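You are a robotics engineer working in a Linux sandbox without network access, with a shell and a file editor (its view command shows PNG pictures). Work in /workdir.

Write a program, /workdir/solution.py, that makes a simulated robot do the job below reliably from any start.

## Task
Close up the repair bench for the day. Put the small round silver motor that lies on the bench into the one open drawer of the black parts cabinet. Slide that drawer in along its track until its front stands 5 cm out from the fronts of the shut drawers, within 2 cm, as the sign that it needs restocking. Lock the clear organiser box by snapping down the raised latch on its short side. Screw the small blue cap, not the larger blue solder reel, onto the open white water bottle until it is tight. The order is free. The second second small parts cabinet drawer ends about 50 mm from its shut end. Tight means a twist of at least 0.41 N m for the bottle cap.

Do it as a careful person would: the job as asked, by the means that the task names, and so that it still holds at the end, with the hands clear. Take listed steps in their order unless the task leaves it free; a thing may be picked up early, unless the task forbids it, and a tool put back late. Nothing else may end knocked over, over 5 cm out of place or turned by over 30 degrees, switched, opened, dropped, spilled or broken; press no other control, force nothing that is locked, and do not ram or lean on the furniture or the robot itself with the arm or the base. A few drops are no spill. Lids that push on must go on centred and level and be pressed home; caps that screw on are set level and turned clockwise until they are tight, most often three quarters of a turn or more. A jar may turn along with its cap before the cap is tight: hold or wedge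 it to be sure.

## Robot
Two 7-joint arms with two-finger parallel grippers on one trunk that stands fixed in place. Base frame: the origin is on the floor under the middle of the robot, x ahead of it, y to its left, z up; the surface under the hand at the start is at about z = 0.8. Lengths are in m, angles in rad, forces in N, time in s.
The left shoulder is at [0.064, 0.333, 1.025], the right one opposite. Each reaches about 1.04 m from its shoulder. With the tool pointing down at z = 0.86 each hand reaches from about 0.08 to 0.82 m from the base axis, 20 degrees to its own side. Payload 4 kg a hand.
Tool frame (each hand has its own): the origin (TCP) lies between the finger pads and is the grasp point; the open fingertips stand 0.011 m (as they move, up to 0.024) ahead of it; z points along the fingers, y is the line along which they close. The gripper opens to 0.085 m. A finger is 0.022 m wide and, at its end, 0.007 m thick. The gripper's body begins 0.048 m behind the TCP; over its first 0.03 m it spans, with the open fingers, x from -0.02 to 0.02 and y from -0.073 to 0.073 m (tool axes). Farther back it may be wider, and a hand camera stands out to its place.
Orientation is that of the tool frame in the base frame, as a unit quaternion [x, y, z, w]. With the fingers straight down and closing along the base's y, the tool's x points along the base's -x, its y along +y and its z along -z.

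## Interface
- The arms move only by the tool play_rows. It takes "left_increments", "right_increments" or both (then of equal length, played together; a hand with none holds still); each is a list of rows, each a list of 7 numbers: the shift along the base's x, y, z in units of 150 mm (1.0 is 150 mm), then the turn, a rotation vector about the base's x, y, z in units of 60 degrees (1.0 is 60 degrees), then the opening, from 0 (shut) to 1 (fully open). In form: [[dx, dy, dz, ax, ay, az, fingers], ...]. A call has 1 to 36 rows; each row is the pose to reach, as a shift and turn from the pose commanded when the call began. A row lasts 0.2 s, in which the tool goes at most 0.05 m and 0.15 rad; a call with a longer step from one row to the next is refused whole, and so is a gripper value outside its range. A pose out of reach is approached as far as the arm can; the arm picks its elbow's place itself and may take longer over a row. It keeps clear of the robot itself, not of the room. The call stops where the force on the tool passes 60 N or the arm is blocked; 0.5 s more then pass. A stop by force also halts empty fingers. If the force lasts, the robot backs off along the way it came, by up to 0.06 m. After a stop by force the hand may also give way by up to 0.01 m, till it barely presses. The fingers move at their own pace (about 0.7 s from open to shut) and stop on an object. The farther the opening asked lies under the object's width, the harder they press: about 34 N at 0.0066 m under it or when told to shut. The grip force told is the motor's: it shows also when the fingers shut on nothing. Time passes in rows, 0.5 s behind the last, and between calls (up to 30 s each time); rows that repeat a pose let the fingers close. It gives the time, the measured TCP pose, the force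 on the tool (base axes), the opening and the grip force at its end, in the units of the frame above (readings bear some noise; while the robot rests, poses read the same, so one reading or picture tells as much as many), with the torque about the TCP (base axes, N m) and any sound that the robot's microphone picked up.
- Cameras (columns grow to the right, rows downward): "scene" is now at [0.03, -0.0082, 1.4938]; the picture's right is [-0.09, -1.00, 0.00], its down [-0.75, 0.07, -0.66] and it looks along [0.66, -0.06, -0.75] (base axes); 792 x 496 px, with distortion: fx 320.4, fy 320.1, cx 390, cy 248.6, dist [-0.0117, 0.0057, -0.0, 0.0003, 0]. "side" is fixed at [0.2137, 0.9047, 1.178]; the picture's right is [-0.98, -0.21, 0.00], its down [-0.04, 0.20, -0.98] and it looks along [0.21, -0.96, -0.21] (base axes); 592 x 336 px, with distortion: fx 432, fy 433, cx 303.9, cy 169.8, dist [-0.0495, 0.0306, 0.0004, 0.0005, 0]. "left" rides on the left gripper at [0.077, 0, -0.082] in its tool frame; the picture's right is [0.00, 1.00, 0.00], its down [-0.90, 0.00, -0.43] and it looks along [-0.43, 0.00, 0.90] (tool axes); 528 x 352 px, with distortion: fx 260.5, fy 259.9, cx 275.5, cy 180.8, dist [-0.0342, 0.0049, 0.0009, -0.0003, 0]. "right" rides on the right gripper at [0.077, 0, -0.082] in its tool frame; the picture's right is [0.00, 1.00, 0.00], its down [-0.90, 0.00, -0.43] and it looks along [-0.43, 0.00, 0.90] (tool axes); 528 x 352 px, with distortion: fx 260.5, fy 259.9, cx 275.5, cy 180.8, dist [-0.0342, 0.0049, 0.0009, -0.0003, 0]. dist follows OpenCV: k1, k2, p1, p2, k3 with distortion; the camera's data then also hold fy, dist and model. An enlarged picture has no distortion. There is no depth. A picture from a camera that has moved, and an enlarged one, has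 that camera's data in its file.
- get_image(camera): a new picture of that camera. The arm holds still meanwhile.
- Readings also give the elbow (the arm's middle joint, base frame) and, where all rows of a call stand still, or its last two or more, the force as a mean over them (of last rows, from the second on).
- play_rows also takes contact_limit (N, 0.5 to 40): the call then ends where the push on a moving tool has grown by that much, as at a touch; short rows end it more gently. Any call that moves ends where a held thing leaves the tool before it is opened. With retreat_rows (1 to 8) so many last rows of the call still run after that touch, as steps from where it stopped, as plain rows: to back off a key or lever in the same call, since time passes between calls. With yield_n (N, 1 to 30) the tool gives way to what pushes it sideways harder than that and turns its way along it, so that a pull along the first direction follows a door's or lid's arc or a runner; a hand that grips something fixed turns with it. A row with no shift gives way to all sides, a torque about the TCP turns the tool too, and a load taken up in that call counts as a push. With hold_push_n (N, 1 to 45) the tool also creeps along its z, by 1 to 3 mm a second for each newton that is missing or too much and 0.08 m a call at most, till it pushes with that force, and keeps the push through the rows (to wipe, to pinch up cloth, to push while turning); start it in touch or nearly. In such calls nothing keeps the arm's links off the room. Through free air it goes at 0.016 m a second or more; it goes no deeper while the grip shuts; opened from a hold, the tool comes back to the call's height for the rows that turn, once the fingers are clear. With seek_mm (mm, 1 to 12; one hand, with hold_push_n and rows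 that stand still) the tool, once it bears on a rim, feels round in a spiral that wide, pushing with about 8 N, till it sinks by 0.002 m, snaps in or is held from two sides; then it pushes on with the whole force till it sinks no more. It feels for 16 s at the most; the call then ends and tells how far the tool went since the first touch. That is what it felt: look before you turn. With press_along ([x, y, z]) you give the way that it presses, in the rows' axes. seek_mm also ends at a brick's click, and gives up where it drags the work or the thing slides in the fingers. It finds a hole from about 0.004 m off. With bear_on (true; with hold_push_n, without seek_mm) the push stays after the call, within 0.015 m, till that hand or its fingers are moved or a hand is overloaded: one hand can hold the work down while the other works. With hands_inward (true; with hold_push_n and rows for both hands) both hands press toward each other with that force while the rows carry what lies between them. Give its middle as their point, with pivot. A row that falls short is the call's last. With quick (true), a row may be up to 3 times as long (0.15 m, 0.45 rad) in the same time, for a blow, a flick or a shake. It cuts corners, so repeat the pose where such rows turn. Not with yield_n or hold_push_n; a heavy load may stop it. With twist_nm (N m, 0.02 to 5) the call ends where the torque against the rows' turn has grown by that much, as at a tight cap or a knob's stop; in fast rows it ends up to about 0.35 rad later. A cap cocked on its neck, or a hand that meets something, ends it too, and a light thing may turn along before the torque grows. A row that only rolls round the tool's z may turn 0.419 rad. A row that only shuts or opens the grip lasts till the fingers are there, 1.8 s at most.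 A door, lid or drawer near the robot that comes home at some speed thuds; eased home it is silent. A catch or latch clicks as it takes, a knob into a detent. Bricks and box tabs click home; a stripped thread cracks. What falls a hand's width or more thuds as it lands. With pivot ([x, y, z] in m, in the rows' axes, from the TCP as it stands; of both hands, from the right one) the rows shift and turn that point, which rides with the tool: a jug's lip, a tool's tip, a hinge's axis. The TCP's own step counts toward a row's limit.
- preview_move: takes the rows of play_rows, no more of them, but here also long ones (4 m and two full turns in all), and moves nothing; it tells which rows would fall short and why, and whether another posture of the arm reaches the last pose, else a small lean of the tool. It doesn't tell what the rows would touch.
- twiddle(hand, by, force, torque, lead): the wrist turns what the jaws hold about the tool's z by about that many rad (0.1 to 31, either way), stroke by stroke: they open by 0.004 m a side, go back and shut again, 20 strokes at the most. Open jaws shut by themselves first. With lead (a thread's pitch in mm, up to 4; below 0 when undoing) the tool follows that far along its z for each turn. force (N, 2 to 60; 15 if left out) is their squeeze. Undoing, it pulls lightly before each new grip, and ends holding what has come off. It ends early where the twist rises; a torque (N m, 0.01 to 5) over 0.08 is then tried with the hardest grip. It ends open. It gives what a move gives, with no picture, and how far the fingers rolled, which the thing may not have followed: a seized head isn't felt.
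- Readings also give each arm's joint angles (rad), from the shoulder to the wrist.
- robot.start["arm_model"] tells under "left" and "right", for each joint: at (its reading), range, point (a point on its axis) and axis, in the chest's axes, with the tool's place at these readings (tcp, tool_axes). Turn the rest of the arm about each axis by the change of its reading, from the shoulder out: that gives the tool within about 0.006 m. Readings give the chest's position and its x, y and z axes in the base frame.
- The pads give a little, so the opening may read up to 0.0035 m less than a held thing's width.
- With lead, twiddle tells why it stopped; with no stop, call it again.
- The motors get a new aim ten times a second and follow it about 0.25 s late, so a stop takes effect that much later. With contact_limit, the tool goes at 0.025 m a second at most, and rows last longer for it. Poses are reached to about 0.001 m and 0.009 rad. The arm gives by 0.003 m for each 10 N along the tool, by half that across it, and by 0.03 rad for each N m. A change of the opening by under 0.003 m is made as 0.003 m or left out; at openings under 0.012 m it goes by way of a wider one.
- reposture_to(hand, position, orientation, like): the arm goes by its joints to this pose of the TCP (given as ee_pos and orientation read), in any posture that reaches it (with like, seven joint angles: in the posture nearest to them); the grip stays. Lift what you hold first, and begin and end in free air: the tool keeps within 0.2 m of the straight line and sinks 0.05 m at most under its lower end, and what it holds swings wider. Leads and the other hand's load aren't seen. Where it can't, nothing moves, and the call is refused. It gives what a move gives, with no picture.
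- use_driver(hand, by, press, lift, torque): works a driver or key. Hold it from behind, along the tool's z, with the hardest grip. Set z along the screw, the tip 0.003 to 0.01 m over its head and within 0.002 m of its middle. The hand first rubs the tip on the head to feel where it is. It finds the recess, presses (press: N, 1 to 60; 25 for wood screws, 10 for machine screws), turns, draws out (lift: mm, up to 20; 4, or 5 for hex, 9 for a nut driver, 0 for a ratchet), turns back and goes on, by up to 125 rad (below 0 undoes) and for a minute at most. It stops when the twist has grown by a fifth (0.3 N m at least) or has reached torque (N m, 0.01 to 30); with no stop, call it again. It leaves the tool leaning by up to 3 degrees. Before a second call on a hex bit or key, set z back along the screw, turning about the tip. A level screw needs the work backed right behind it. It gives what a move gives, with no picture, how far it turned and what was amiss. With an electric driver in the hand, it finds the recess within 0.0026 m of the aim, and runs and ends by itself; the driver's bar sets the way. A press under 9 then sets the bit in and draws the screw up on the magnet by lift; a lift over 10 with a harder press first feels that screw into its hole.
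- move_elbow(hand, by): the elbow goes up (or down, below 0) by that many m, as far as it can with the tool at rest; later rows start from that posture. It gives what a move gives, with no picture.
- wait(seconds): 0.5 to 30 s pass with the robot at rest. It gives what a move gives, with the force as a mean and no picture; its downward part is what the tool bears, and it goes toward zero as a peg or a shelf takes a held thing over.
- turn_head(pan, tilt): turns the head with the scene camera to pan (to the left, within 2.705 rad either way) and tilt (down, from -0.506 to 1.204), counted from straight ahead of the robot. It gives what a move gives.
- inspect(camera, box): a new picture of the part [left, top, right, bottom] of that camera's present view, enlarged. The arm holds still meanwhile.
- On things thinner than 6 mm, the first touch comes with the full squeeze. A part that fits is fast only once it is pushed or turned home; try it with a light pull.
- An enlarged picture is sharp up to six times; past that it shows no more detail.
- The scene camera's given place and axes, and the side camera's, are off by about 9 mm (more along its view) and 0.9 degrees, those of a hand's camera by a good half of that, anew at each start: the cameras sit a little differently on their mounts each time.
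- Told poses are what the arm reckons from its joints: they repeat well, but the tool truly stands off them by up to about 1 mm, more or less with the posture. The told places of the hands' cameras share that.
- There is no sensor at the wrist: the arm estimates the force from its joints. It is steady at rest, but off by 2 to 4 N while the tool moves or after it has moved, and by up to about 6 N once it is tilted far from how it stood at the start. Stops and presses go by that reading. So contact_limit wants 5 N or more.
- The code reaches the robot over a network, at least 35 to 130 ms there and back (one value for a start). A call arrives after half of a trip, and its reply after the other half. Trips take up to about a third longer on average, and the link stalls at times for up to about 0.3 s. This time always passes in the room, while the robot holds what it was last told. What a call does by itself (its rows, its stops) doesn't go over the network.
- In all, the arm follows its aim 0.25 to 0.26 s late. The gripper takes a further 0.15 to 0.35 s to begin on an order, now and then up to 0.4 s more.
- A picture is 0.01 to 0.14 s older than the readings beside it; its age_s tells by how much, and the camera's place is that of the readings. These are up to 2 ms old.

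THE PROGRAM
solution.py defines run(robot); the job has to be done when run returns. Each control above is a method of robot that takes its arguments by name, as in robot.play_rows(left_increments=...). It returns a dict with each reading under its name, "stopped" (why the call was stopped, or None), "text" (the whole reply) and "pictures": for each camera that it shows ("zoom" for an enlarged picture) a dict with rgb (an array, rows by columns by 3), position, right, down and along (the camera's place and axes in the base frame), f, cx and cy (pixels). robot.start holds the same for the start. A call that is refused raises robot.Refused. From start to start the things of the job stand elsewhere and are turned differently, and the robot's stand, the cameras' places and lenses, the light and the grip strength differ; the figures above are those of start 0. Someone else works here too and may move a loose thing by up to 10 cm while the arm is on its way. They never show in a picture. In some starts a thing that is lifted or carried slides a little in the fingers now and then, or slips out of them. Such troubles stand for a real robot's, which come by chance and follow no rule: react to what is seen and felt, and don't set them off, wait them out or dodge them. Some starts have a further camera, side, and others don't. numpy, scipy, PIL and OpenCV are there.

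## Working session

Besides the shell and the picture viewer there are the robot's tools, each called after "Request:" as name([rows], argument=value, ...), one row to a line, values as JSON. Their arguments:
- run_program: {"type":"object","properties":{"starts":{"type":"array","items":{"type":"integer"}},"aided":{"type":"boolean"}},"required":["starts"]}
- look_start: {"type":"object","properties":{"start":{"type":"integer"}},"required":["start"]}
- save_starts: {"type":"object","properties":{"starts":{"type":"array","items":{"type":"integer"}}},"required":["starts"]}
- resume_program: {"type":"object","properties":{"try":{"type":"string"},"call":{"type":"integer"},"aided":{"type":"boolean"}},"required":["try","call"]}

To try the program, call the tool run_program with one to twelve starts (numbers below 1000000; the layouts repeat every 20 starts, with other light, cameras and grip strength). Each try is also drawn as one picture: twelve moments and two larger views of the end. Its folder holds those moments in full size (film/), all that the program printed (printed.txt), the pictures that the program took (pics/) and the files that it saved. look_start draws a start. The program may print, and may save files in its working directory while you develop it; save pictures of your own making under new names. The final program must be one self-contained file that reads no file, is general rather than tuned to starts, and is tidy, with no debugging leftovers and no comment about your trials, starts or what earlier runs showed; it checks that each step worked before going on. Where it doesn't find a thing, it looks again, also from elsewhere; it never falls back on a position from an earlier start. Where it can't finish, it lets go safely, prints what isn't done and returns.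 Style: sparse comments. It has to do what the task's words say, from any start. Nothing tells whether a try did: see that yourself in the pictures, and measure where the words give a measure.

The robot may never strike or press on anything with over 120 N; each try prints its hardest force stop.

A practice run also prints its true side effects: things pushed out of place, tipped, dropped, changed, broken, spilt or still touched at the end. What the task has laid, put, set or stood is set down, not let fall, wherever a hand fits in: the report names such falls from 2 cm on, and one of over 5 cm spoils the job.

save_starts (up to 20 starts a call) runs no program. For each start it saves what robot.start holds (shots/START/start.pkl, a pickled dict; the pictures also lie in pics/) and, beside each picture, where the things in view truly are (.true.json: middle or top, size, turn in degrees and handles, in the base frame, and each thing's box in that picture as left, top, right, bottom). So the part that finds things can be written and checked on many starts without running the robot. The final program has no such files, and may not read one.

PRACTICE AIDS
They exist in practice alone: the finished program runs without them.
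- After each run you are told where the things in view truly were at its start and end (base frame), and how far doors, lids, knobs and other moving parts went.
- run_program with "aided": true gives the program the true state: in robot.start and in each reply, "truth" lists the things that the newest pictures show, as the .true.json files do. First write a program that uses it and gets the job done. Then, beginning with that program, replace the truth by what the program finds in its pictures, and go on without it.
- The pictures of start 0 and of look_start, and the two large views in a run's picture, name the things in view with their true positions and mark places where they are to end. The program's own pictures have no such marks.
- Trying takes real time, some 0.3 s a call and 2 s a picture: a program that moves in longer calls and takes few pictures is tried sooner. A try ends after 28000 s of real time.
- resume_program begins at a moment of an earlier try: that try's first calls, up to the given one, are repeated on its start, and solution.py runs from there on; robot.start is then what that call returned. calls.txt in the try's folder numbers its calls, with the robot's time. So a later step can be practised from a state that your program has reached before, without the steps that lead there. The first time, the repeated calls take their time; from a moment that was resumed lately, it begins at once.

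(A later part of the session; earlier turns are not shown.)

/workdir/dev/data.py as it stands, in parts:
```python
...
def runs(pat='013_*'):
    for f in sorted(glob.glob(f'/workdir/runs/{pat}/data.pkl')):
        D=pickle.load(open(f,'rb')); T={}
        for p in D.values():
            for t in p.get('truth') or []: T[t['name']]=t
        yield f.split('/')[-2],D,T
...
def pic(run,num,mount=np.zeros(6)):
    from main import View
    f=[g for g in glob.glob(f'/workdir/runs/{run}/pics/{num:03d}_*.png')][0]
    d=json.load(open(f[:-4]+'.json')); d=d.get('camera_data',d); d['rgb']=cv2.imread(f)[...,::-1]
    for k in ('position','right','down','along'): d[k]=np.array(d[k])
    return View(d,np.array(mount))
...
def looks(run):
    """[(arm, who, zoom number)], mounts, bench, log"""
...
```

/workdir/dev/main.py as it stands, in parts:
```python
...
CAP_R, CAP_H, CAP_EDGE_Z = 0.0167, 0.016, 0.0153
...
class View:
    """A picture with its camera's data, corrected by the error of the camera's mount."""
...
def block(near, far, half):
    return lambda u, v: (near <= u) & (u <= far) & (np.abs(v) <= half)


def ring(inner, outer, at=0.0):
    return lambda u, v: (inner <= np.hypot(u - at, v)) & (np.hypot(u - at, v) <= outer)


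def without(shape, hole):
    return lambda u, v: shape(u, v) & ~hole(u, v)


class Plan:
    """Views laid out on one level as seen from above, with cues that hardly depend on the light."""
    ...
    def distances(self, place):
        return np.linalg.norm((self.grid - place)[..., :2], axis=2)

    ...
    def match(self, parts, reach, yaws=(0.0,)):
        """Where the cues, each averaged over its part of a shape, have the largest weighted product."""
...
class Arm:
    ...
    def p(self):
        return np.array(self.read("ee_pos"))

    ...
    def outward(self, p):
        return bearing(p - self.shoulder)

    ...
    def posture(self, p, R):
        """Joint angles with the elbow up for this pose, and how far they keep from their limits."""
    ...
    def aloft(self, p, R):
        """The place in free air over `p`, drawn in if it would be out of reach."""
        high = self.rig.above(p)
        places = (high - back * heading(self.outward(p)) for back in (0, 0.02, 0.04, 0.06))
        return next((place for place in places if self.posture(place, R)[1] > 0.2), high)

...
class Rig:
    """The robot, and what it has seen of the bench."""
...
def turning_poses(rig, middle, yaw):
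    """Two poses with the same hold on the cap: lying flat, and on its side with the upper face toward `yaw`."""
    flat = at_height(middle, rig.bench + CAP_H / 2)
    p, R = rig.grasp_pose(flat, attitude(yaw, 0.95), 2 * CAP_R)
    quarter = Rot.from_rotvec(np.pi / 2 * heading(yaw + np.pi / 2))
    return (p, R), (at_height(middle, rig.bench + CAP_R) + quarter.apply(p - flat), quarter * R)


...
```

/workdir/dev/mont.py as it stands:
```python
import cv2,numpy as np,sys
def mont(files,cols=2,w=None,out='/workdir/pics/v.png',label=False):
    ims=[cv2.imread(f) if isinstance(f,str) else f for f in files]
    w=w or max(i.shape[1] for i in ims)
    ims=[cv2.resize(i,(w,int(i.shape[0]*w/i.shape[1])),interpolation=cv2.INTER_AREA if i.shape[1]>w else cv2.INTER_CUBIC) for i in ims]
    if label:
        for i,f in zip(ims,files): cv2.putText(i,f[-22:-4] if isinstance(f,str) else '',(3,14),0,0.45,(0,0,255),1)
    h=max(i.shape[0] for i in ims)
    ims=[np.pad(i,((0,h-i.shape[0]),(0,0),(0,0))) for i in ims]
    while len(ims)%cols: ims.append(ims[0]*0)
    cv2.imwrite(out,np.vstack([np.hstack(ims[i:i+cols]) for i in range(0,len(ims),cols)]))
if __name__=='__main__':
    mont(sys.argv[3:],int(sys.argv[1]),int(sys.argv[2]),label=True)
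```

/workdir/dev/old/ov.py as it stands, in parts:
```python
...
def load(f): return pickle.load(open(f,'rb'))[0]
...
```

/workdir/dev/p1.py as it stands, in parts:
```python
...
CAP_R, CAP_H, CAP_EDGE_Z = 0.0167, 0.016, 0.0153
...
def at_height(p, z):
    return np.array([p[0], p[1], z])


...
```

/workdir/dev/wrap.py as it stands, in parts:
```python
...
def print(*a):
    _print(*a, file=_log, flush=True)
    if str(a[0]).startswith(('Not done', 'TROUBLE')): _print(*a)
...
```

View /workdir/pics/v.png

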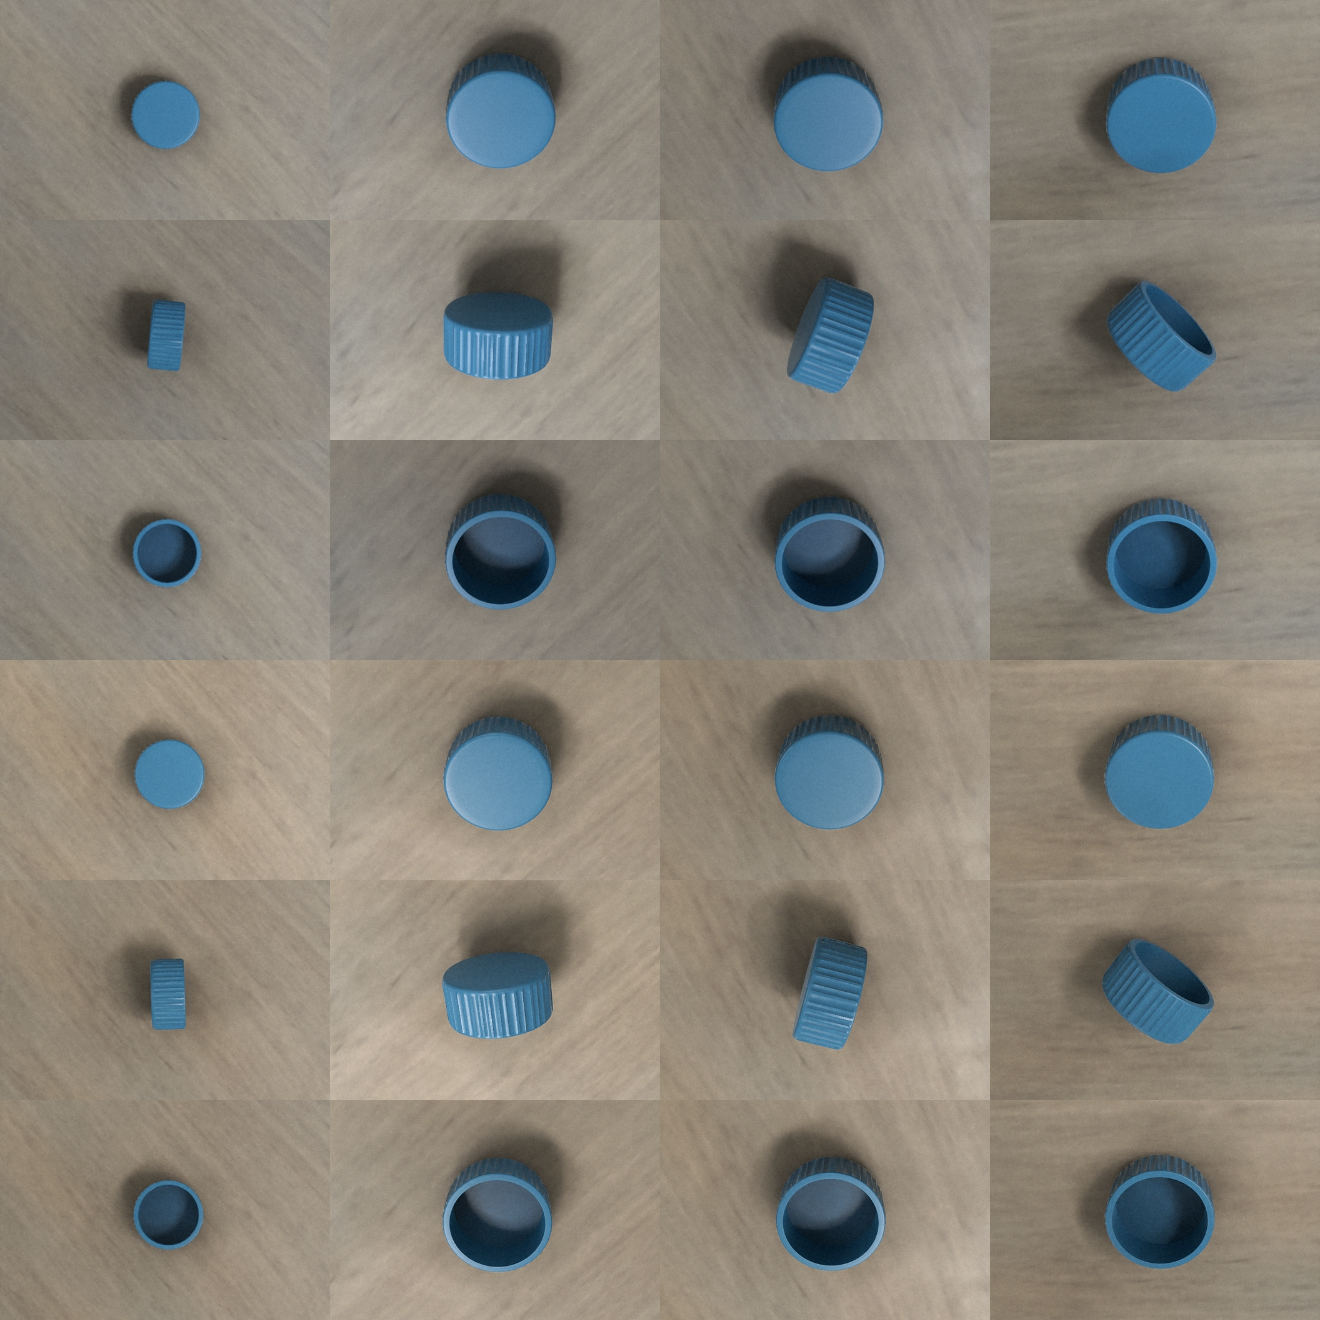

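```bash
cd /workdir/dev; grep -h "^{" ../runs/021_*/log.txt | sed 's/np.float64//g' | cut -c1-500; ls ../runs | tr '\n' ' '; python - <<'E'
from data import *
for n,D,T in runs():
    print(n,list(D.keys())); print(T.keys()); break
E
cat t_neck2.py | head -40
```

```text
{(0.0): -1, (0.2): (-0.3), (0.4): (-0.1), (0.6): (0.09), (0.8): (0.09), (1.0): (-0.1), (1.2): (-0.31), (1.4): -1, (1.6): -1, (1.8): -1, (2.0): -1, (2.2): -1, (2.4): -1, (2.6): -1, (2.8): -1, (3.0): -1}
{(0.0): (-0.46), (0.2): (-0.27), (0.4): (-0.1), (0.6): (0.06), (0.8): (0.17), (1.0): (0.01), (1.2): (-0.15), (1.4): (-0.62), (1.6): (-0.53), (1.8): -1, (2.0): -1, (2.2): -1, (2.4): -1, (2.6): -1, (2.8): -1, (3.0): (-0.64)}
{(0.0): (-0.32), (0.2): (-0.14), (0.4): (0.02), (0.6): (0.18), (0.8): (0.04), (1.0): (-0.12), (1.2): (-0.3), (1.4): (-0.5), (1.6): -1, (1.8): -1, (2.0): -1, (2.2): -1, (2.4): -1, (2.6): -1, (2.8): -1, (3.0): (-0.47)}
002_start0 003_start0 004_start0 005_start0 006_start0 007_start0 008_start0 009_start0 010_start0 011_start1 011_start14 012_start26 012_start38 013_start20 013_start22 013_start23 013_start25 013_start27 013_start29 013_start31 013_start34 013_start39 014_start20 015_start20 016_start20 016_start41 016_start42 017_start41 017_start42 017_start43 017_start44 017_start45 017_start46 018_start41 018_start45 018_start46 019_start47 019_start48 019_start49 019_start50 019_start51 019_start52 019_start53 019_start54 020_start48 021_start55 021_start62 021_start66 013_start20 ['leftc0', 'leftc1', 'leftc2', 'leftc3', 'leftc4', 'leftc5', 'rightc0', 'rightc1', 'rightc2', 'rightc3', 'rightc4', 'rightc5', 'cab0', 'cab0z', 'cab1', 'cab1z', 'cab2', 'cab2z', 'scene', 's0', 's1', 's2', 's3', 's4', 's5', 'motor', 'motorz', 'cap', 'capz', 'neck', 'neckz', 'latch', 'latchz']
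dict_keys(['rumble motor', 'second second small parts cabinet drawer inside', 'second second small parts cabinet drawer', 'organiser latch', 'water bottle', 'spray bottle trigger', 'circuit board', 'brass wool', 'iron cord', 'bottle cap', 'spray bottle', 'tip cleaner holder', 'repair ticket', 'solder reel', 'soldering iron', 'rear cover', 'glossy ribbed trigger', 'compartment divider', 'controller bumper', 'diamond four-key contact pad', 'organiser lid', 'lipped trigger', 'domed trigger', 'large two-key contact pad', 'small two-key contact pad', 'wide four-key contact pad', 'two-pin trigger', 'tested stamp', 'flex film bag', 'direction pad', 'cleaning brush', 'top second small parts cabinet drawer', 'stick module', 'top left small parts cabinet drawer', 'face button', 'boot-shaped trigger', 'pointed trigger', 'long-tailed trigger', 'oval trigger', 'slotted trigger'])
from data import *
from main import *
C=pickle.load(open('cal.pkl','rb'))
def variant(plan,k):
    collar = ramp(thin_lines(-plan.warmth), 0.05, 0.2)
    halves = [lambda u, v, a=a: ring(0.015, 0.0175)(u, v) & (u * np.cos(a) + v * np.sin(a) > 0.004) for a in np.arange(4) * np.pi / 2]
    plain=(1 - plan.blue) * (1 - collar)
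    white = ramp(plan.light, 0.0, 0.25) * plain
    parts = [(collar, half, 0.25) for half in halves]+[(plain, ring(0, 0.012), 3)]
    if k==0: parts+=[(white, ring(0.02, 0.03), 1)]
    if k==1: parts+=[(white, ring(0.02, 0.03), 2)]
    if k==2: parts+=[(white, ring(0.02, 0.038), 1),(1-plan.bare,ring(0,0.02),2),(1-white,ring(0,0.015),0.3)]
    if k==3: parts+=[(white, ring(0.02, 0.038), 1),(plain,ring(0.02,0.03),3),(1-white,ring(0,0.015),0.3)]
    return plan.match(parts, 0.039)
S=[]
def test(vs,tr,tag):
    u=vs[0].project(at_height(tr,1.01)); ins=np.all((u>30)&(u<vs[0].size-30))
    P=Plan(vs,np.array([0.5,0,1.01]),(0.42,0.75),0.0012); al=P.allowed; near=P.distances(tr)<0.04; row=[]
    for k in range(4):
        P.allowed=al&near; a=variant(P,k).score if ins else np.nan
        P.allowed=al&~near; row.append((a,variant(P,k).score))
    S.append((tag,row))
test([pic('014_start20',64),pic('014_start20',65)],np.array([0.442,0.17,0]),'top')
for n,D,T in runs():
    tr=np.array(T['water bottle']['centre']); m=C[n,'left'][0]
    test([View(D[k],np.zeros(6)) for k in ['scene']+['s%d'%i for i in range(6)]],tr,'scene')
    for k in ('leftc0','leftc4','neck'): test([View(D[k],m)],tr,k)
for tag in ('top','scene','leftc0','leftc4','neck'):
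    A=np.array([r for t,r in S if t==tag]); print(tag,*['k%d true %.2f..%.2f false %.2f |'%(k,np.nanmin(A[:,k,0]),np.nanmedian(A[:,k,0]),A[:,k,1].max()) for k in range(4)])
```

```bash
cd /workdir/dev; cat reach.py; cat > t_flip.py <<'E'
from main import *
import pickle
class Rb: start=pickle.load(open('/workdir/shots/0/start.pkl','rb'))
rig=Rig(Rb); arm=rig.left
np.set_printoptions(precision=2,suppress=True,linewidth=170)
print(arm.range.T)
for c in ((0.37,-0.04),(0.35,-0.15),(0.35,0.1),(0.45,0.0)):
    c=np.array([*c,0.8]); y=arm.outward(c)+np.pi/2
    for P in turning_poses(rig,c,y)+turning_poses(rig,c,y+np.pi):
        print(c,*arm.posture(*P),*arm.posture(arm.aloft(*P),P[1]))
E
timeout 100 python t_flip.py
```

```text
import pickle,numpy as np,sys
from main import *
np.set_printoptions(precision=2,suppress=True,linewidth=170)
class Rb: pass
rb=Rb(); rb.start=pickle.load(open('/workdir/shots/0/start.pkl','rb')); rig=Rig(rb); L,Rr=rig.left,rig.right
print('latch')
for x in (0.5,0.55,0.6,0.65,0.7,0.75):
    print(x,np.array([min(L.ease(np.array([x,y,z]),attitude(np.pi/2)) for z in (0.846,0.916)) for y in (0.2,0.25,0.3,0.35,0.4,0.45)]))
print('drawer: place, push, views')
for x in (0.66,0.71,0.76):
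  for y in (-0.33,-0.28,-0.23):
    lab=np.array([x,y,1.004]); place=lab+[0.052,0,-0.046]; R=attitude(0,0.44); R2=attitude(0,0.6)
    t=lab+[0.06,0,0]
    print(x,y,np.array([Rr.ease(place+0.1*UP,R),Rr.ease(lab+[-0.05,0,0.016],R2),Rr.ease(lab+[0.055,0,0.016],R2)]),Rr.aloft(place,R)-place,
      np.array([Rr.ease(at_height(t-0.28*heading(turn),0.8+h),attitude(0.6*turn,1.05)) for turn,h in ((-0.45, 0.36), (-0.1, 0.34), (0.2, 0.4), (0.05, 0.47), (-0.28, 0.44), (-0.6, 0.46))]))
print('bottle: overhead, wound, opp, hold, hover, watcher')
for x in (0.22,0.3,0.4,0.5,0.57,0.63):
  for y in (-0.08,0.0,0.15,0.33,0.42):
    b=np.array([x,y,1.032]); hold=at_height(b,0.968)
    lean = np.clip(1.5 * (apart(b, L.shoulder) - 0.1), 0, 0.44)
    e=[L.ease(*camera_pose(at_height(b, 0.85), attitude(L.outward(b), lean), 0.45))]
    e+=[L.ease(b+HOVER*UP,Rot.from_rotvec(-t*UP)*wound_back(L,b)) for t in (0,np.pi)]
    R = Rr.easiest([(hold, attitude(a - np.pi, np.pi / 2, a)) for a in Rr.outward(hold) + np.arange(0.3, 1.35, 0.1)])[1]
    e+=[Rr.ease(hold,R),Rr.ease(hold+0.23*UP,R)]
    beyond = bearing(R.apply(UP)) + np.array([0, 0.4, -0.4, 0.8, -0.8])
    w=L.easiest([(hold + 0.18 * heading(a) + 0.18 * UP, attitude(a)) for a in beyond]); e+=[L.ease(*w)]
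    print(x,y,np.array(e),'side %.2f'%bearing(R.apply(UP)),'w %.2f'%(bearing(w[0]-hold)-bearing(R.apply(UP))), 'wrist', (hold-R.apply([0,0,0.31]))[:2])
[[-3.05 -2.2  -3.05  0.03 -3.05 -2.04 -3.05]
 [ 3.05  2.2   3.05  2.53  3.05  2.04  3.05]]
[ 0.37 -0.04  0.8 ] [ 1.37  1.    0.    1.48  0.83  1.34 -2.55] 0.5050413383749075 [ 1.41  0.51  0.    1.29  0.82  1.84 -2.08] 0.20637758584702315
[ 0.37 -0.04  0.8 ] [ 0.48  0.83  0.    1.57 -0.64  1.11 -0.77] 0.9306335080577606 [ 0.48  0.52  0.    1.04 -0.58  1.8  -1.24] 0.23814744684522537
[ 0.37 -0.04  0.8 ] [ 0.38  1.    0.    1.46 -0.81  1.36  2.55] 0.504809620845946 [ 0.38  0.61  0.    1.12 -0.84  1.87  2.01] 0.1677401656380635
[ 0.37 -0.04  0.8 ] [1.26 0.82 0.   1.58 0.65 1.09 0.78] 0.9471972116816696 [1.26 0.51 0.   1.06 0.59 1.79 1.26] 0.25654050907390946
[ 0.35 -0.15  0.8 ] [ 1.46  1.12  0.    1.16  0.84  1.45 -2.37] 0.5928787650209077 [ 1.46  0.8   0.    0.76  0.91  1.92 -1.82] 0.12168161988339321
[ 0.35 -0.15  0.8 ] [ 0.69  0.96  0.    1.25 -0.62  1.24 -0.92] 0.8043654942588976 [ 0.65  0.57  0.    0.97 -0.59  1.82 -1.27] 0.22108040016252772
[ 0.35 -0.15  0.8 ] [ 0.59  1.12  0.    1.14 -0.83  1.47  2.37] 0.5734544765284602 [ 0.59  0.82  0.    0.73 -0.91  1.94  1.82] 0.09806835342216402
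[ 0.35 -0.15  0.8 ] [1.36 0.95 0.   1.27 0.63 1.22 0.93] 0.8213961980999507 [1.39 0.61 0.   0.89 0.6  1.83 1.32] 0.21226061070809443
[0.35 0.1  0.8 ] [ 1.29  0.88  0.    1.85  0.8   1.22 -2.78] 0.27166925164266065 [ 1.29  0.37  0.    1.52  0.77  1.83 -2.2 ] 0.20856921720621635
[0.35 0.1  0.8 ] [ 0.18  0.68  0.    1.94 -0.67  0.97 -0.56] 0.592376602708212 [ 0.18  0.26  0.    1.43 -0.54  1.75 -1.08] 0.29331346385114543
[0.35 0.1  0.8 ] [ 0.06  0.89  0.    1.83 -0.77  1.23  2.78] 0.27708270795886847 [ 0.06  0.38  0.    1.5  -0.76  1.85  2.21] 0.18882677343173082
[0.35 0.1  0.8 ] [1.16 0.68 0.   1.95 0.69 0.95 0.56] 0.5766523522375477 [1.16 0.25 0.   1.45 0.55 1.73 1.1 ] 0.3100532567123082
[0.45 0.   0.8 ] [ 1.18  1.04  0.    1.37  0.83  1.38 -2.49] 0.5671155503227645 [ 1.23  0.53  0.    1.26  0.82  1.84 -2.06] 0.2044045039974165
[0.45 0.   0.8 ] [ 0.33  0.87  0.    1.46 -0.63  1.15 -0.83] 0.8888328346479506 [ 0.33  0.6   0.    0.92 -0.59  1.84 -1.29] 0.2053977772328448
[0.45 0.   0.8 ] [ 0.23  1.04  0.    1.36 -0.82  1.4   2.49] 0.5664161053491412 [ 0.23  0.68  0.    1.   -0.86  1.89  1.95] 0.14986339646009483
[0.45 0.   0.8 ] [1.07 0.86 0.   1.48 0.64 1.14 0.84] 0.9050671260826659 [1.07 0.58 0.   0.94 0.6  1.82 1.3 ] 0.22395387734513328
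```

```bash
cd /workdir/dev; grep -n "look\|spot\|STEP\|TROUBLE" ../runs/019_start52/log.txt | sed -n 30,75p | cut -c1-160; ls ../runs/019_start52/pics | wc -l; python - <<'E'
from data import *
L,m,b,log=looks('019_start52'); print(L)
E
```

```text
46:   spot motor 0.73 [ 0.2724 -0.2508  0.8097] yaw 4.68
47:   look right locate t=224.5
48:   spot bottle's neck 0.01 [ 0.4688 -0.1528  1.0112] yaw 0.00 NO
49:   spot motor 0.49 [ 0.2602 -0.2383  0.8097] yaw 4.87
50:TROUBLE there is no room for the right hand ['store_motor:783', 'pick_motor:751', 'g:991', 'roomiest:652']
51:STEP store_motor t=230
52:   look right motor_in_drawer t=235.4
53:   spot motor 0.73 [ 0.2724 -0.2508  0.8097] yaw 4.68
54:   look right locate t=241.4
55:   spot bottle's neck 0.01 [ 0.4688 -0.1528  1.0112] yaw 0.00 NO
56:   spot motor 0.49 [ 0.2602 -0.2383  0.8097] yaw 4.87
57:TROUBLE there is no room for the right hand ['store_motor:783', 'pick_motor:751', 'g:991', 'roomiest:652']
59:STEP set_drawer t=247
60:   look right measure t=254.9
62:   look right measure t=258.7
64:   look right measure t=268.7
67:   look right measure t=295.2
69:   look right measure t=298.9
71:   look right measure t=308.9
73:STEP cap_bottle t=317
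74:   spot bottle's neck 0.34 [0.41   0.2784 1.0112] yaw 0.00
75:   look left locate t=322.8
76:   spot bottle's neck 0.33 [0.3904 0.2864 1.0112] yaw 0.00
77:   spot bottle's neck 0.30 [0.3896 0.2868 1.0112] yaw 0.00
78:   look left circle t=326.3
80:   look left circle t=338.2
82:   spot cap 1.00 [ 0.3374 -0.0532  0.8077] yaw 0.00
83:   look left locate t=350.0
84:   spot bottle's neck 0.04 [ 0.451  -0.0356  1.0112] yaw 0.00 NO
85:   spot cap 0.99 [ 0.3187 -0.0394  0.8077] yaw 0.00
87:   look left circle t=356.0
90:   look left pick_cap t=363.8
92:TROUBLE the left hand does not hold what it should ['cap_bottle:935', 'start_cap:860', 'check_load:510']
93:STEP cap_bottle t=385
94:   spot bottle's neck 0.34 [0.41   0.2784 1.0112] yaw 0.00
95:   look left locate t=391.8
96:   spot bottle's neck 0.32 [0.3904 0.2876 1.0112] yaw 0.00
97:   spot bottle's neck 0.33 [0.3908 0.2868 1.0112] yaw 0.00
98:   look left circle t=395.5
100:   look left circle t=407.4
102:   spot cap 1.00 [ 0.3374 -0.0532  0.8077] yaw 0.00
103:   look left locate t=419.0
104:   spot bottle's neck 0.02 [0.4498 0.0112 1.0112] yaw 0.00 NO
105:   spot cap 1.00 [ 0.3239 -0.0303  0.8077] yaw 0.00
107:   look left circle t=425.0
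110:   look left pick_cap t=433.0
292
[('left', 'locate', 65), ('left', 'locate', 75), ('left', 'lock_box', 82), ('left', 'locate', 96), ('right', 'measure', 106), ('right', 'measure', 110), ('right', 'measure', 115), ('right', 'measure', 119), ('right', 'measure', 124), ('right', 'motor_in_drawer', 128), ('right', 'locate', 133), ('right', 'motor_in_drawer', 140), ('right', 'locate', 145), ('right', 'motor_in_drawer', 153), ('right', 'locate', 157), ('right', 'measure', 166), ('right', 'measure', 170), ('right', 'measure', 175), ('right', 'measure', 188), ('right', 'measure', 193), ('right', 'measure', 197), ('left', 'locate', 206), ('left', 'circle', 210), ('left', 'circle', 216), ('left', 'locate', 222), ('left', 'circle', 227), ('left', 'pick_cap', 234), ('left', 'locate', 248), ('left', 'circle', 253), ('left', 'circle', 258), ('left', 'locate', 265), ('left', 'circle', 269), ('left', 'pick_cap', 276), ('left', 'locate', 290), ('left', 'circle', 294), ('left', 'circle', 300), ('left', 'locate', 306), ('left', 'locate', 325), ('left', 'locate', 336), ('left', 'locate', 362), ('left', 'locate', 366), ('left', 'locate', 377)]
```

```bash
cd /workdir/dev; grep -n "spot cap" ../runs/019_start52/log.txt | cut -c1-100 | tail -22; ls ../runs/019_start52/pics | sed -n '225,292p' | grep png | tr '\n' ' '; python mont.py 3 440 $(for n in 306 325 336 362 366 377; do ls ../runs/019_start52/pics/${n}_*.png; done)
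```

```text
102:   spot cap 1.00 [ 0.3374 -0.0532  0.8077] yaw 0.00
105:   spot cap 1.00 [ 0.3239 -0.0303  0.8077] yaw 0.00
122:   spot cap 1.00 [ 0.3374 -0.0532  0.8077] yaw 0.00
125:   spot cap 0.00 [ 0.2134 -0.1772  0.8077] yaw 0.00 NO
126:   spot cap 0.63 [0.8535 0.1184 0.8077] yaw 0.00
127:   spot cap 0.67 [ 0.5272 -0.0454  0.8077] yaw 0.00
130:   spot cap 0.79 [ 0.5072 -0.0316  0.8077] yaw 0.00 NO
131:   spot cap 0.49 [0.7508 0.6735 0.8077] yaw 0.00
132:   spot cap 0.63 [0.8119 0.134  0.8077] yaw 0.00
133:   spot cap 0.53 [0.717  0.1353 0.8077] yaw 0.00
136:   spot cap 0.64 [0.7854 0.1283 0.8077] yaw 0.00 NO
137:   spot cap 0.48 [ 0.5155 -0.0935  0.8077] yaw 0.00 NO
138:   spot cap 0.48 [ 0.5155 -0.0935  0.8077] yaw 0.00 NO
139:   spot cap 0.47 [ 0.5155 -0.0935  0.8077] yaw 0.00 NO
140:   spot cap 0.47 [ 0.5155 -0.0935  0.8077] yaw 0.00 NO
141:   spot cap 0.63 [0.7872 0.4668 0.8077] yaw 0.00
144:   spot cap 0.29 [0.7854 0.4741 0.8077] yaw 0.00 NO
145:   spot cap 0.81 [ 0.5077 -0.0311  0.8077] yaw 0.00
148:   spot cap 0.79 [ 0.5072 -0.0316  0.8077] yaw 0.00 NO
149:   spot cap 0.51 [0.7742 0.1483 0.8077] yaw 0.00
152:   spot cap 0.63 [0.7815 0.127  0.8077] yaw 0.00 NO
153:   spot cap 0.48 [ 0.5181 -0.0909  0.8077] yaw 0.00 NO
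325_zoom.png 328_left.png 329_zoom.png 330_zoom.png 331_zoom.png 332_zoom.png 335_left.png 336_zoom.png 339_left.png 340_zoom.png 341_zoom.png 342_zoom.png 343_zoom.png 347_left.png 348_zoom.png 349_zoom.png 350_zoom.png 351_zoom.png 354_left.png 355_zoom.png 356_zoom.png 357_zoom.png 358_zoom.png 361_left.png 362_zoom.png 365_left.png 366_zoom.png 369_left.png 370_zoom.png 371_zoom.png 372_zoom.png 373_zoom.png 376_left.png 377_zoom.png 
```

View /workdir/pics/v.png

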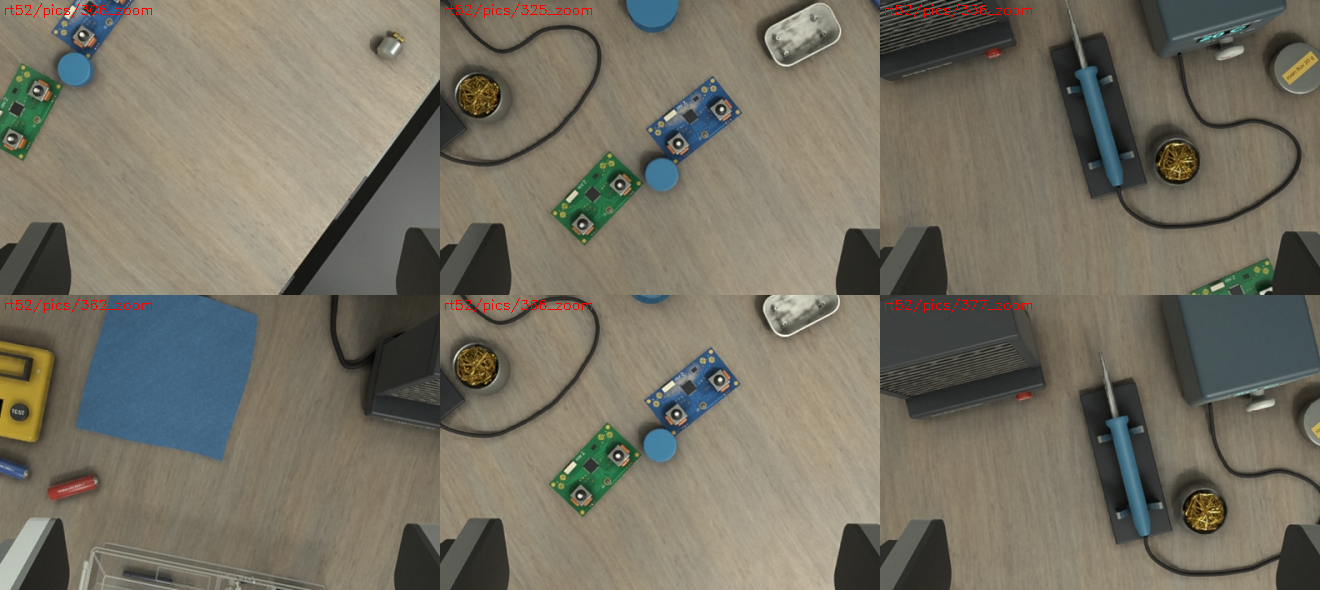

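```bash
cd /workdir/dev; cat > t_cap.py <<'E'
from data import *
from main import *
import time
def V(d):
    v=View.__new__(View); v.__dict__.update(d); return v
C=pickle.load(open('cal.pkl','rb'))
def cases():
    L,m,b,log=looks('019_start52'); r='019_start52'; tr=np.array([0.5072,-0.0316,0.808])
    for n in (306,325,336,362,377): yield 'wedge%d'%n,[pic(r,n-1,m['left']),pic(r,n,m['left'])],tr,'up'
    yield 'wedge-head',[pic(r,n) for n in range(311,321) if glob.glob(f'/workdir/runs/{r}/pics/{n}_*.png')],tr,'up'
    for f in sorted(glob.glob('/workdir/runs/021_*/data.pkl')):
        D=pickle.load(open(f,'rb'))
        for k in ('up','side','down'):
            S=D[k]; tr=np.array(S['truth']['centre'])
            yield 'over',[V(d) for d in S['over'][:2]],tr,k
            yield 'head',[V(d) for d in S['head']],tr,k
    for n,D,T in runs():
        tr=np.array(T['bottle cap']['centre']); m=C[n,'left'][0]
        yield 'head',[View(D[k],np.zeros(6)) for k in ['scene']+['s%d'%i for i in range(6)]],tr,'up'
        for k in ('leftc0','leftc2','leftc3'): yield 'hand',[View(D[k],m)],tr,'up'
def flat(p): return p.match([(p.blue, ring(0, CAP_R), 2), (1 - p.blue, ring(0.019, 0.023), 1)], 0.024)
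def flat2(p): return p.match([(p.blue, ring(0, 0.016), 3), (1 - p.blue, ring(0.019, 0.024), 1.5)], 0.025)
def side(p):
    ends=without(block(-0.008,0.008,0.026),block(-1,1,0.021)); faces=without(block(-0.017,0.017,0.012),block(-0.012,0.012,1))
    return p.match([(p.blue, block(-0.007,0.007,0.016), 3), (1-p.blue,ends,2),(1-p.blue,faces,1)],0.028,np.arange(0,np.pi,0.2))
if __name__=='__main__':
  for tag,vs,tr,k in cases():
    P=Plan(vs,np.array([0.5,0,0.808]),(0.42,0.75),0.0013); al=P.allowed; near=P.distances(tr)<0.045; s=''
    for f in (flat,flat2,side):
        P.allowed=al&near; a=f(P); P.allowed=al&~near; b=f(P)
        s+=' | %.2f F %.2f (%.2f %.2f)'%(a.score,b.score,*b.at[:2])
    print('%-10s %-4s'%(tag,k),s,'yaw %.1f'%a.yaw,flush=True)
E
timeout 500 python t_cap.py
```

```text
wedge306   up    | 0.84 F 0.63 (0.82 0.14) | 0.78 F 0.55 (0.82 0.14) | 0.49 F 0.57 (0.52 -0.08) yaw 1.8
wedge325   up    | 0.91 F 0.63 (0.80 0.14) | 0.86 F 0.54 (0.80 0.14) | 0.45 F 0.57 (0.52 -0.10) yaw 1.8
wedge336   up    | 0.01 F 0.58 (0.79 0.13) | 0.00 F 0.48 (0.79 0.13) | 0.00 F 0.67 (0.52 -0.10) yaw 0.2
wedge362   up    | 0.00 F 0.51 (0.78 0.11) | 0.00 F 0.41 (0.78 0.11) | 0.00 F 0.43 (0.69 0.10) yaw 2.2
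wedge377   up    | 0.00 F 0.57 (0.78 0.13) | 0.00 F 0.47 (0.78 0.13) | 0.00 F 0.45 (0.69 0.13) yaw 3.0
wedge-head up    | 0.62 F 0.57 (0.85 0.12) | 0.50 F 0.47 (0.85 0.12) | 0.48 F 0.61 (0.86 0.12) yaw 0.0
over       up    | 1.00 F 0.65 (0.87 0.14) | 1.00 F 0.58 (0.87 0.14) | 0.45 F 0.79 (0.56 -0.32) yaw 1.8
head       up    | 0.88 F 0.50 (0.71 -0.47) | 0.87 F 0.41 (0.71 -0.47) | 0.50 F 0.58 (0.59 -0.10) yaw 1.6
over       side  | 0.42 F 0.61 (0.87 0.14) | 0.29 F 0.53 (0.87 0.14) | 1.00 F 0.80 (0.56 -0.32) yaw 0.6
head       side  | 0.79 F 0.51 (0.71 -0.47) | 0.78 F 0.42 (0.71 -0.47) | 0.74 F 0.58 (0.59 -0.10) yaw 0.8
over       down  | 1.00 F 0.64 (0.87 0.14) | 1.00 F 0.56 (0.87 0.14) | 0.45 F 0.76 (0.56 -0.32) yaw 1.8
head       down  | 0.88 F 0.51 (0.71 -0.47) | 0.87 F 0.41 (0.71 -0.47) | 0.50 F 0.59 (0.59 -0.10) yaw 1.6
over       up    | 0.98 F 0.57 (0.87 0.19) | 1.00 F 0.49 (0.87 0.19) | 0.45 F 0.60 (0.56 -0.27) yaw 3.0
head       up    | 0.91 F 0.55 (0.87 0.17) | 0.90 F 0.45 (0.87 0.17) | 0.50 F 0.63 (0.87 0.17) yaw 1.6
over       side  | 0.39 F 0.58 (0.87 0.19) | 0.26 F 0.50 (0.87 0.19) | 1.00 F 0.78 (0.56 -0.27) yaw 0.8
head       side  | 0.76 F 0.55 (0.87 0.17) | 0.73 F 0.45 (0.87 0.17) | 0.80 F 0.63 (0.87 0.17) yaw 0.8
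over       down  | 0.98 F 0.56 (0.87 0.19) | 1.00 F 0.48 (0.87 0.19) | 0.44 F 0.80 (0.56 -0.27) yaw 3.0
head       down  | 0.92 F 0.55 (0.87 0.17) | 0.91 F 0.45 (0.87 0.17) | 0.49 F 0.63 (0.87 0.17) yaw 1.6
over       up    | 0.99 F 0.59 (0.82 0.14) | 1.00 F 0.50 (0.82 0.14) | 0.45 F 0.55 (0.52 -0.08) yaw 1.6
head       up    | 0.95 F 0.59 (0.83 0.14) | 0.95 F 0.49 (0.83 0.14) | 0.50 F 0.59 (0.83 0.14) yaw 1.6
over       side  | 0.39 F 0.59 (0.82 0.14) | 0.26 F 0.51 (0.82 0.14) | 1.00 F 0.57 (0.52 -0.10) yaw 0.6
head       side  | 0.76 F 0.59 (0.83 0.14) | 0.72 F 0.50 (0.83 0.14) | 0.83 F 0.60 (0.83 0.14) yaw 0.8
over       down  | 0.99 F 0.59 (0.82 0.14) | 1.00 F 0.51 (0.82 0.14) | 0.45 F 0.58 (0.51 -0.32) yaw 2.0
head       down  | 0.94 F 0.59 (0.83 0.14) | 0.94 F 0.49 (0.83 0.14) | 0.49 F 0.59 (0.83 0.14) yaw 1.6
head       up    | 0.96 F 0.55 (0.81 0.15) | 0.96 F 0.45 (0.81 0.15) | 0.49 F 0.60 (0.81 0.14) yaw 1.6
hand       up    | 0.99 F 0.53 (0.67 -0.15) | 1.00 F 0.42 (0.67 -0.15) | 0.47 F 0.61 (0.52 -0.09) yaw 0.0
hand       up    | 0.72 F 0.47 (0.81 0.15) | 0.64 F 0.35 (0.81 0.15) | 0.49 F 0.71 (0.40 0.23) yaw 0.8
hand       up    | 0.76 F 0.56 (0.80 0.12) | 0.75 F 0.46 (0.80 0.12) | 0.48 F 0.59 (0.52 -0.09) yaw 2.0
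head       up    | 0.88 F 0.54 (0.89 0.19) | 0.87 F 0.43 (0.89 0.19) | 0.50 F 0.57 (0.57 -0.05) yaw 1.6
hand       up    | 0.98 F 0.49 (0.86 0.18) | 0.99 F 0.38 (0.87 0.18) | 0.48 F 0.55 (0.56 -0.04) yaw 0.4
hand       up    | 0.00 F 0.51 (0.87 0.20) | 0.00 F 0.41 (0.86 0.20) | 0.00 F 0.64 (0.57 -0.03) yaw 0.0
hand       up    | 0.74 F 0.63 (0.86 0.17) | 0.72 F 0.54 (0.86 0.17) | 0.45 F 0.57 (0.86 0.17) yaw 3.0
head       up    | 0.92 F 0.50 (0.88 0.13) | 0.91 F 0.40 (0.87 0.13) | 0.49 F 0.58 (0.56 -0.11) yaw 1.6
hand       up    | 0.99 F 0.49 (0.86 0.13) | 1.00 F 0.38 (0.86 0.13) | 0.47 F 0.61 (0.56 -0.09) yaw 0.4
hand       up    | 0.94 F 0.49 (0.89 0.03) | 0.97 F 0.39 (0.89 0.03) | 0.49 F 0.63 (0.59 0.24) yaw 0.8
hand       up    | 0.76 F 0.57 (0.86 0.11) | 0.74 F 0.48 (0.86 0.11) | 0.46 F 0.56 (0.57 -0.09) yaw 0.0
head       up    | 0.95 F 0.58 (0.82 0.14) | 0.94 F 0.48 (0.82 0.14) | 0.49 F 0.70 (0.54 0.19) yaw 1.6
hand       up    | 1.00 F 0.55 (0.81 0.13) | 1.00 F 0.45 (0.82 0.13) | 0.46 F 0.54 (0.72 0.69) yaw 3.0
hand       up    | 0.95 F 0.53 (0.71 0.15) | 0.96 F 0.44 (0.71 0.15) | 0.49 F 0.54 (0.52 -0.08) yaw 0.8
hand       up    | 0.74 F 0.60 (0.80 0.11) | 0.69 F 0.51 (0.80 0.11) | 0.43 F 0.48 (0.81 0.47) yaw 1.8
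head       up    | 0.89 F 0.55 (0.87 0.16) | 0.88 F 0.45 (0.87 0.16) | 0.50 F 0.67 (0.59 0.19) yaw 1.6
hand       up    | 0.98 F 0.60 (0.90 -0.00) | 1.00 F 0.44 (0.90 -0.00) | 0.46 F 0.65 (0.56 -0.09) yaw 0.4
hand       up    | 0.92 F 0.49 (0.89 0.03) | 0.94 F 0.38 (0.89 0.03) | 0.49 F 0.57 (0.56 -0.09) yaw 0.8
hand       up    | 0.80 F 0.57 (0.85 0.12) | 0.80 F 0.48 (0.85 0.12) | 0.48 F 0.57 (0.57 -0.09) yaw 0.0
head       up    | 0.91 F 0.53 (0.82 0.16) | 0.90 F 0.43 (0.82 0.16) | 0.49 F 0.60 (0.49 -0.09) yaw 1.6
hand       up    | 0.98 F 0.62 (0.77 0.13) | 0.99 F 0.55 (0.77 0.13) | 0.47 F 0.44 (0.77 0.13) yaw 3.0
hand       up    | 0.39 F 0.50 (0.75 0.15) | 0.26 F 0.39 (0.75 0.15) | 0.33 F 0.68 (0.49 -0.32) yaw 1.0
hand       up    | 0.44 F 0.61 (0.74 0.47) | 0.33 F 0.52 (0.74 0.47) | 0.70 F 0.59 (0.49 -0.06) yaw 2.8
head       up    | 0.89 F 0.55 (0.87 0.09) | 0.88 F 0.45 (0.87 0.09) | 0.50 F 0.61 (0.56 -0.15) yaw 1.6
hand       up    | 0.98 F 0.48 (0.57 -0.14) | 0.99 F 0.38 (0.57 -0.14) | 0.48 F 0.55 (0.56 -0.14) yaw 0.2
hand       up    | 0.73 F 0.50 (0.86 0.09) | 0.67 F 0.40 (0.86 0.09) | 0.47 F 0.56 (0.57 -0.13) yaw 0.8
hand       up    | 0.75 F 0.56 (0.57 -0.14) | 0.73 F 0.47 (0.57 -0.15) | 0.46 F 0.54 (0.83 0.43) yaw 3.0
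head       up    | 0.95 F 0.51 (0.81 0.13) | 0.96 F 0.40 (0.81 0.13) | 0.51 F 0.59 (0.51 -0.10) yaw 1.2
hand       up    | 0.02 F 0.55 (0.85 -0.03) | 0.00 F 0.46 (0.85 -0.03) | 0.02 F 0.61 (0.52 -0.09) yaw 1.8
hand       up    | 0.92 F 0.47 (0.81 0.15) | 0.92 F 0.36 (0.81 0.15) | 0.53 F 0.59 (0.52 -0.08) yaw 0.8
hand       up    | 0.74 F 0.57 (0.80 0.12) | 0.70 F 0.48 (0.80 0.12) | 0.46 F 0.57 (0.52 -0.09) yaw 2.0
head       up    | 0.97 F 0.54 (0.84 0.12) | 0.97 F 0.44 (0.84 0.12) | 0.50 F 0.57 (0.74 0.65) yaw 1.6
hand       up    | 0.66 F 0.51 (0.86 0.13) | 0.60 F 0.41 (0.86 0.13) | 0.85 F 0.54 (0.56 -0.09) yaw 2.4
hand       up    | 0.89 F 0.51 (0.86 0.15) | 0.91 F 0.41 (0.86 0.15) | 0.55 F 0.59 (0.57 -0.08) yaw 1.6
hand       up    | 0.73 F 0.59 (0.86 0.12) | 0.67 F 0.50 (0.86 0.12) | 0.43 F 0.52 (0.86 0.12) yaw 2.0
```

```bash
cd /workdir/dev; cat > t_cap2.py <<'E'
from t_cap import *
def hollow(vs,at):
    plan=Plan(vs,at_height(at,0.8+CAP_H),0.02,0.0005); r=plan.distances(at)
    return np.percentile(plan.light[r<0.016],90)-np.percentile(plan.light[r<0.012],25)
for tag,vs,tr,k in cases():
    if k=='side' or tag=='head': continue
    f=flat2(Plan(vs,at_height(tr,0.808),0.15,0.0013))
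    if f.score>0.72: print(tag,k,'%.2f %.2f'%(f.score,hollow(vs,f.at)))
E
timeout 500 python t_cap2.py | sort | uniq | tr '\n' ';'
```

```text
hand up 0.73 0.15;hand up 0.74 0.13;hand up 0.75 0.13;hand up 0.80 0.12;hand up 0.90 0.07;hand up 0.91 0.08;hand up 0.94 0.09;hand up 0.95 0.07;hand up 0.97 0.07;hand up 0.99 0.04;hand up 0.99 0.05;hand up 0.99 0.06;hand up 0.99 0.07;hand up 1.00 0.04;hand up 1.00 0.07;over down 1.00 0.43;over down 1.00 0.56;over down 1.00 0.64;over up 1.00 0.03;over up 1.00 0.05;over up 1.00 0.06;wedge306 up 0.79 0.02;wedge325 up 0.86 0.02;
```

```bash
cd /workdir/dev; tail -8 ../runs/021_start66/log.txt | cut -c1-250; echo; tail -8 ../runs/021_start62/log.txt | cut -c1-250; cat t_fit2.py; grep -h see_latch ../runs/01[6-9]*/log.txt | awk '{print $2}' | sort -n | tr '\n' ' '
```

```text
   look left shots t=263.1
   look left shots t=271.5
   spot motor 0.44 [ 0.4843 -0.0259  0.8081] yaw 3.12
   look right locate t=291.1
   spot bottle's neck 0.03 [ 0.5151 -0.0251  1.0096] yaw 0.00 NO
   spot motor 0.59 [ 0.4786 -0.0342  0.8081] yaw 3.12
   t=304 play_ r {'contact_limit': 10} p=[ 0.468  -0.0335  0.824 ] w=0.0361 F=[-0.8, -1.8, 1.4] Tz=0.16 q7=-2.955  
   t=307 play_ r {} p=[ 0.4684 -0.0341  0.8448] w=0.0 F=[-0.2, -1.8, 1.2] Tz=0.05 q7=-2.876  stopped in row 3 (right hand): the held thing left the tool; the commanded pose is now the

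   look left shots t=259.6
   look left shots t=268.0
   spot motor 0.33 [ 0.4648 -0.2183  0.8105] yaw 2.73
   look right locate t=285.4
   spot bottle's neck 0.04 [ 0.528  -0.0363  1.012 ] yaw 0.00 NO
   spot motor 0.67 [ 0.4695 -0.2032  0.8105] yaw 2.73
   t=298 play_ r {'contact_limit': 10} p=[ 0.4603 -0.1991  0.8274] w=0.0356 F=[-0.5, 0.0, -0.9] Tz=0.11 q7=-3.061  
   t=307 play_ r {'contact_limit': 6} p=[ 0.4848 -0.2099  0.8257] w=0.0204 F=[0.2, -0.9, 1.7] Tz=0.08 q7=-0.949  stopped in row 2 (right hand): the force on the tool changed by as much as was asked; the 
import re,glob,sys
from data import *
from main import *
np.set_printoptions(precision=2,suppress=True,linewidth=170)
CAM=Rot.from_matrix(np.array([[0,1,0],[-0.903,0,-0.43],[-0.43,0,0.903]]).T)
def tool(v0):
    R=Rot.from_matrix(v0.R)*CAM.inv(); return v0.pos-R.apply(CAMERA_AT),R
for run in sorted(glob.glob('/workdir/runs/01[678]_*')):
    run=run.split('/')[-1]; log=open(f'/workdir/runs/{run}/log.txt').read()
    mount=np.array(re.search(r'calibrate \[(.*?)\]',log).group(1).split(),float)
    bench=np.mean([float(x) for x in re.findall(r'calibrate \[.*?\] ([\d.]+)',log)])
    looks=re.findall(r'look (\w+) (\w+) t=',log)
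    pics=sorted(glob.glob(f'/workdir/runs/{run}/pics/*.png')); names=[p.split('/')[-1][:-4] for p in pics]
    pairs=[int(b[:3]) for a,b,c in zip(names,names[1:],names[2:]+['']) if a[4:] in('left','right') and b[4:]=='zoom' and c[4:]!='zoom']
    L=[n for (arm,who),n in zip(looks,pairs) if who in('centre_on_neck','pick_cap','start_cap','circle')]
    if run.startswith('018'): L=L[:2]+L[4:]
    def fit(n,z,side,arc=1.45):
        v=pic(run,n,mount); return fit_circle(v,v.on_level(v.size/2,z)[0],side,arc),v
    a,_=fit(L[0],bench+RING_Z,-1); b,v=fit(L[1],bench+RING_Z,-1); mount[:3]+=v.R.T@((a-b)/2)
    cap,_=fit(L[2],bench+CAP_H-0.0007,1)
    P=[np.array(x.split(),float) for x in re.findall(r"play_ l \{'contact_limit': (?:10|6)\} p=\[(.*?)\]",log)]
    p,R=tool(pic(run,L[3])); 
    held,_=fit(L[3],p[2]-(P[0][2]-bench-CAP_H+0.0007),1,1.1)
    off1=R.inv().apply(cap-P[0]); off2=R.inv().apply(held-p)
    neck,_=fit(L[4],bench+RING_Z,-1); p2,R2=tool(pic(run,L[4]))
    e=R2.inv().apply(P[1]-neck)
    print(run,'rim' if P[1][2]-P[0][2]>0.224 else 'IN ','pick off',off1[:2]*1000,'held off',off2[:2]*1000,'tcp-neck',e[:2]*1000,'err1',(e[:2]+[off1[0],0])*1000,'err2',(e[:2]+off2[:2])*1000,'neck drift',(neck-(a+b)/2)[:2]*1000, 'tilt',R2.apply(UP)[:2]*1000)
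0.23 0.23 0.24 0.25 0.25 0.25 0.25 0.26 0.26 0.26 0.26 0.26 0.26 0.26 0.26 0.26 0.27 0.27 0.27 0.27 0.27 0.28 0.28 0.28 0.28 0.29 0.29 0.29 0.29 0.30 0.30 0.30 0.31 0.31 0.31 0.48 0.49 0.50 0.50 0.50 0.51 0.51 0.51 0.51 0.52 0.52 0.52 0.52 0.52 0.53 0.54 0.85 0.86 0.86 0.87 0.87 0.87 0.87 0.87 0.87 0.87 0.87 0.87 0.88 0.88 0.88 0.88 0.88 0.88 0.89 0.89 0.89 0.89 0.89 0.89 0.90 0.90 0.90 0.90 0.90 0.90 0.90 0.90 0.90 0.90 0.92 
```

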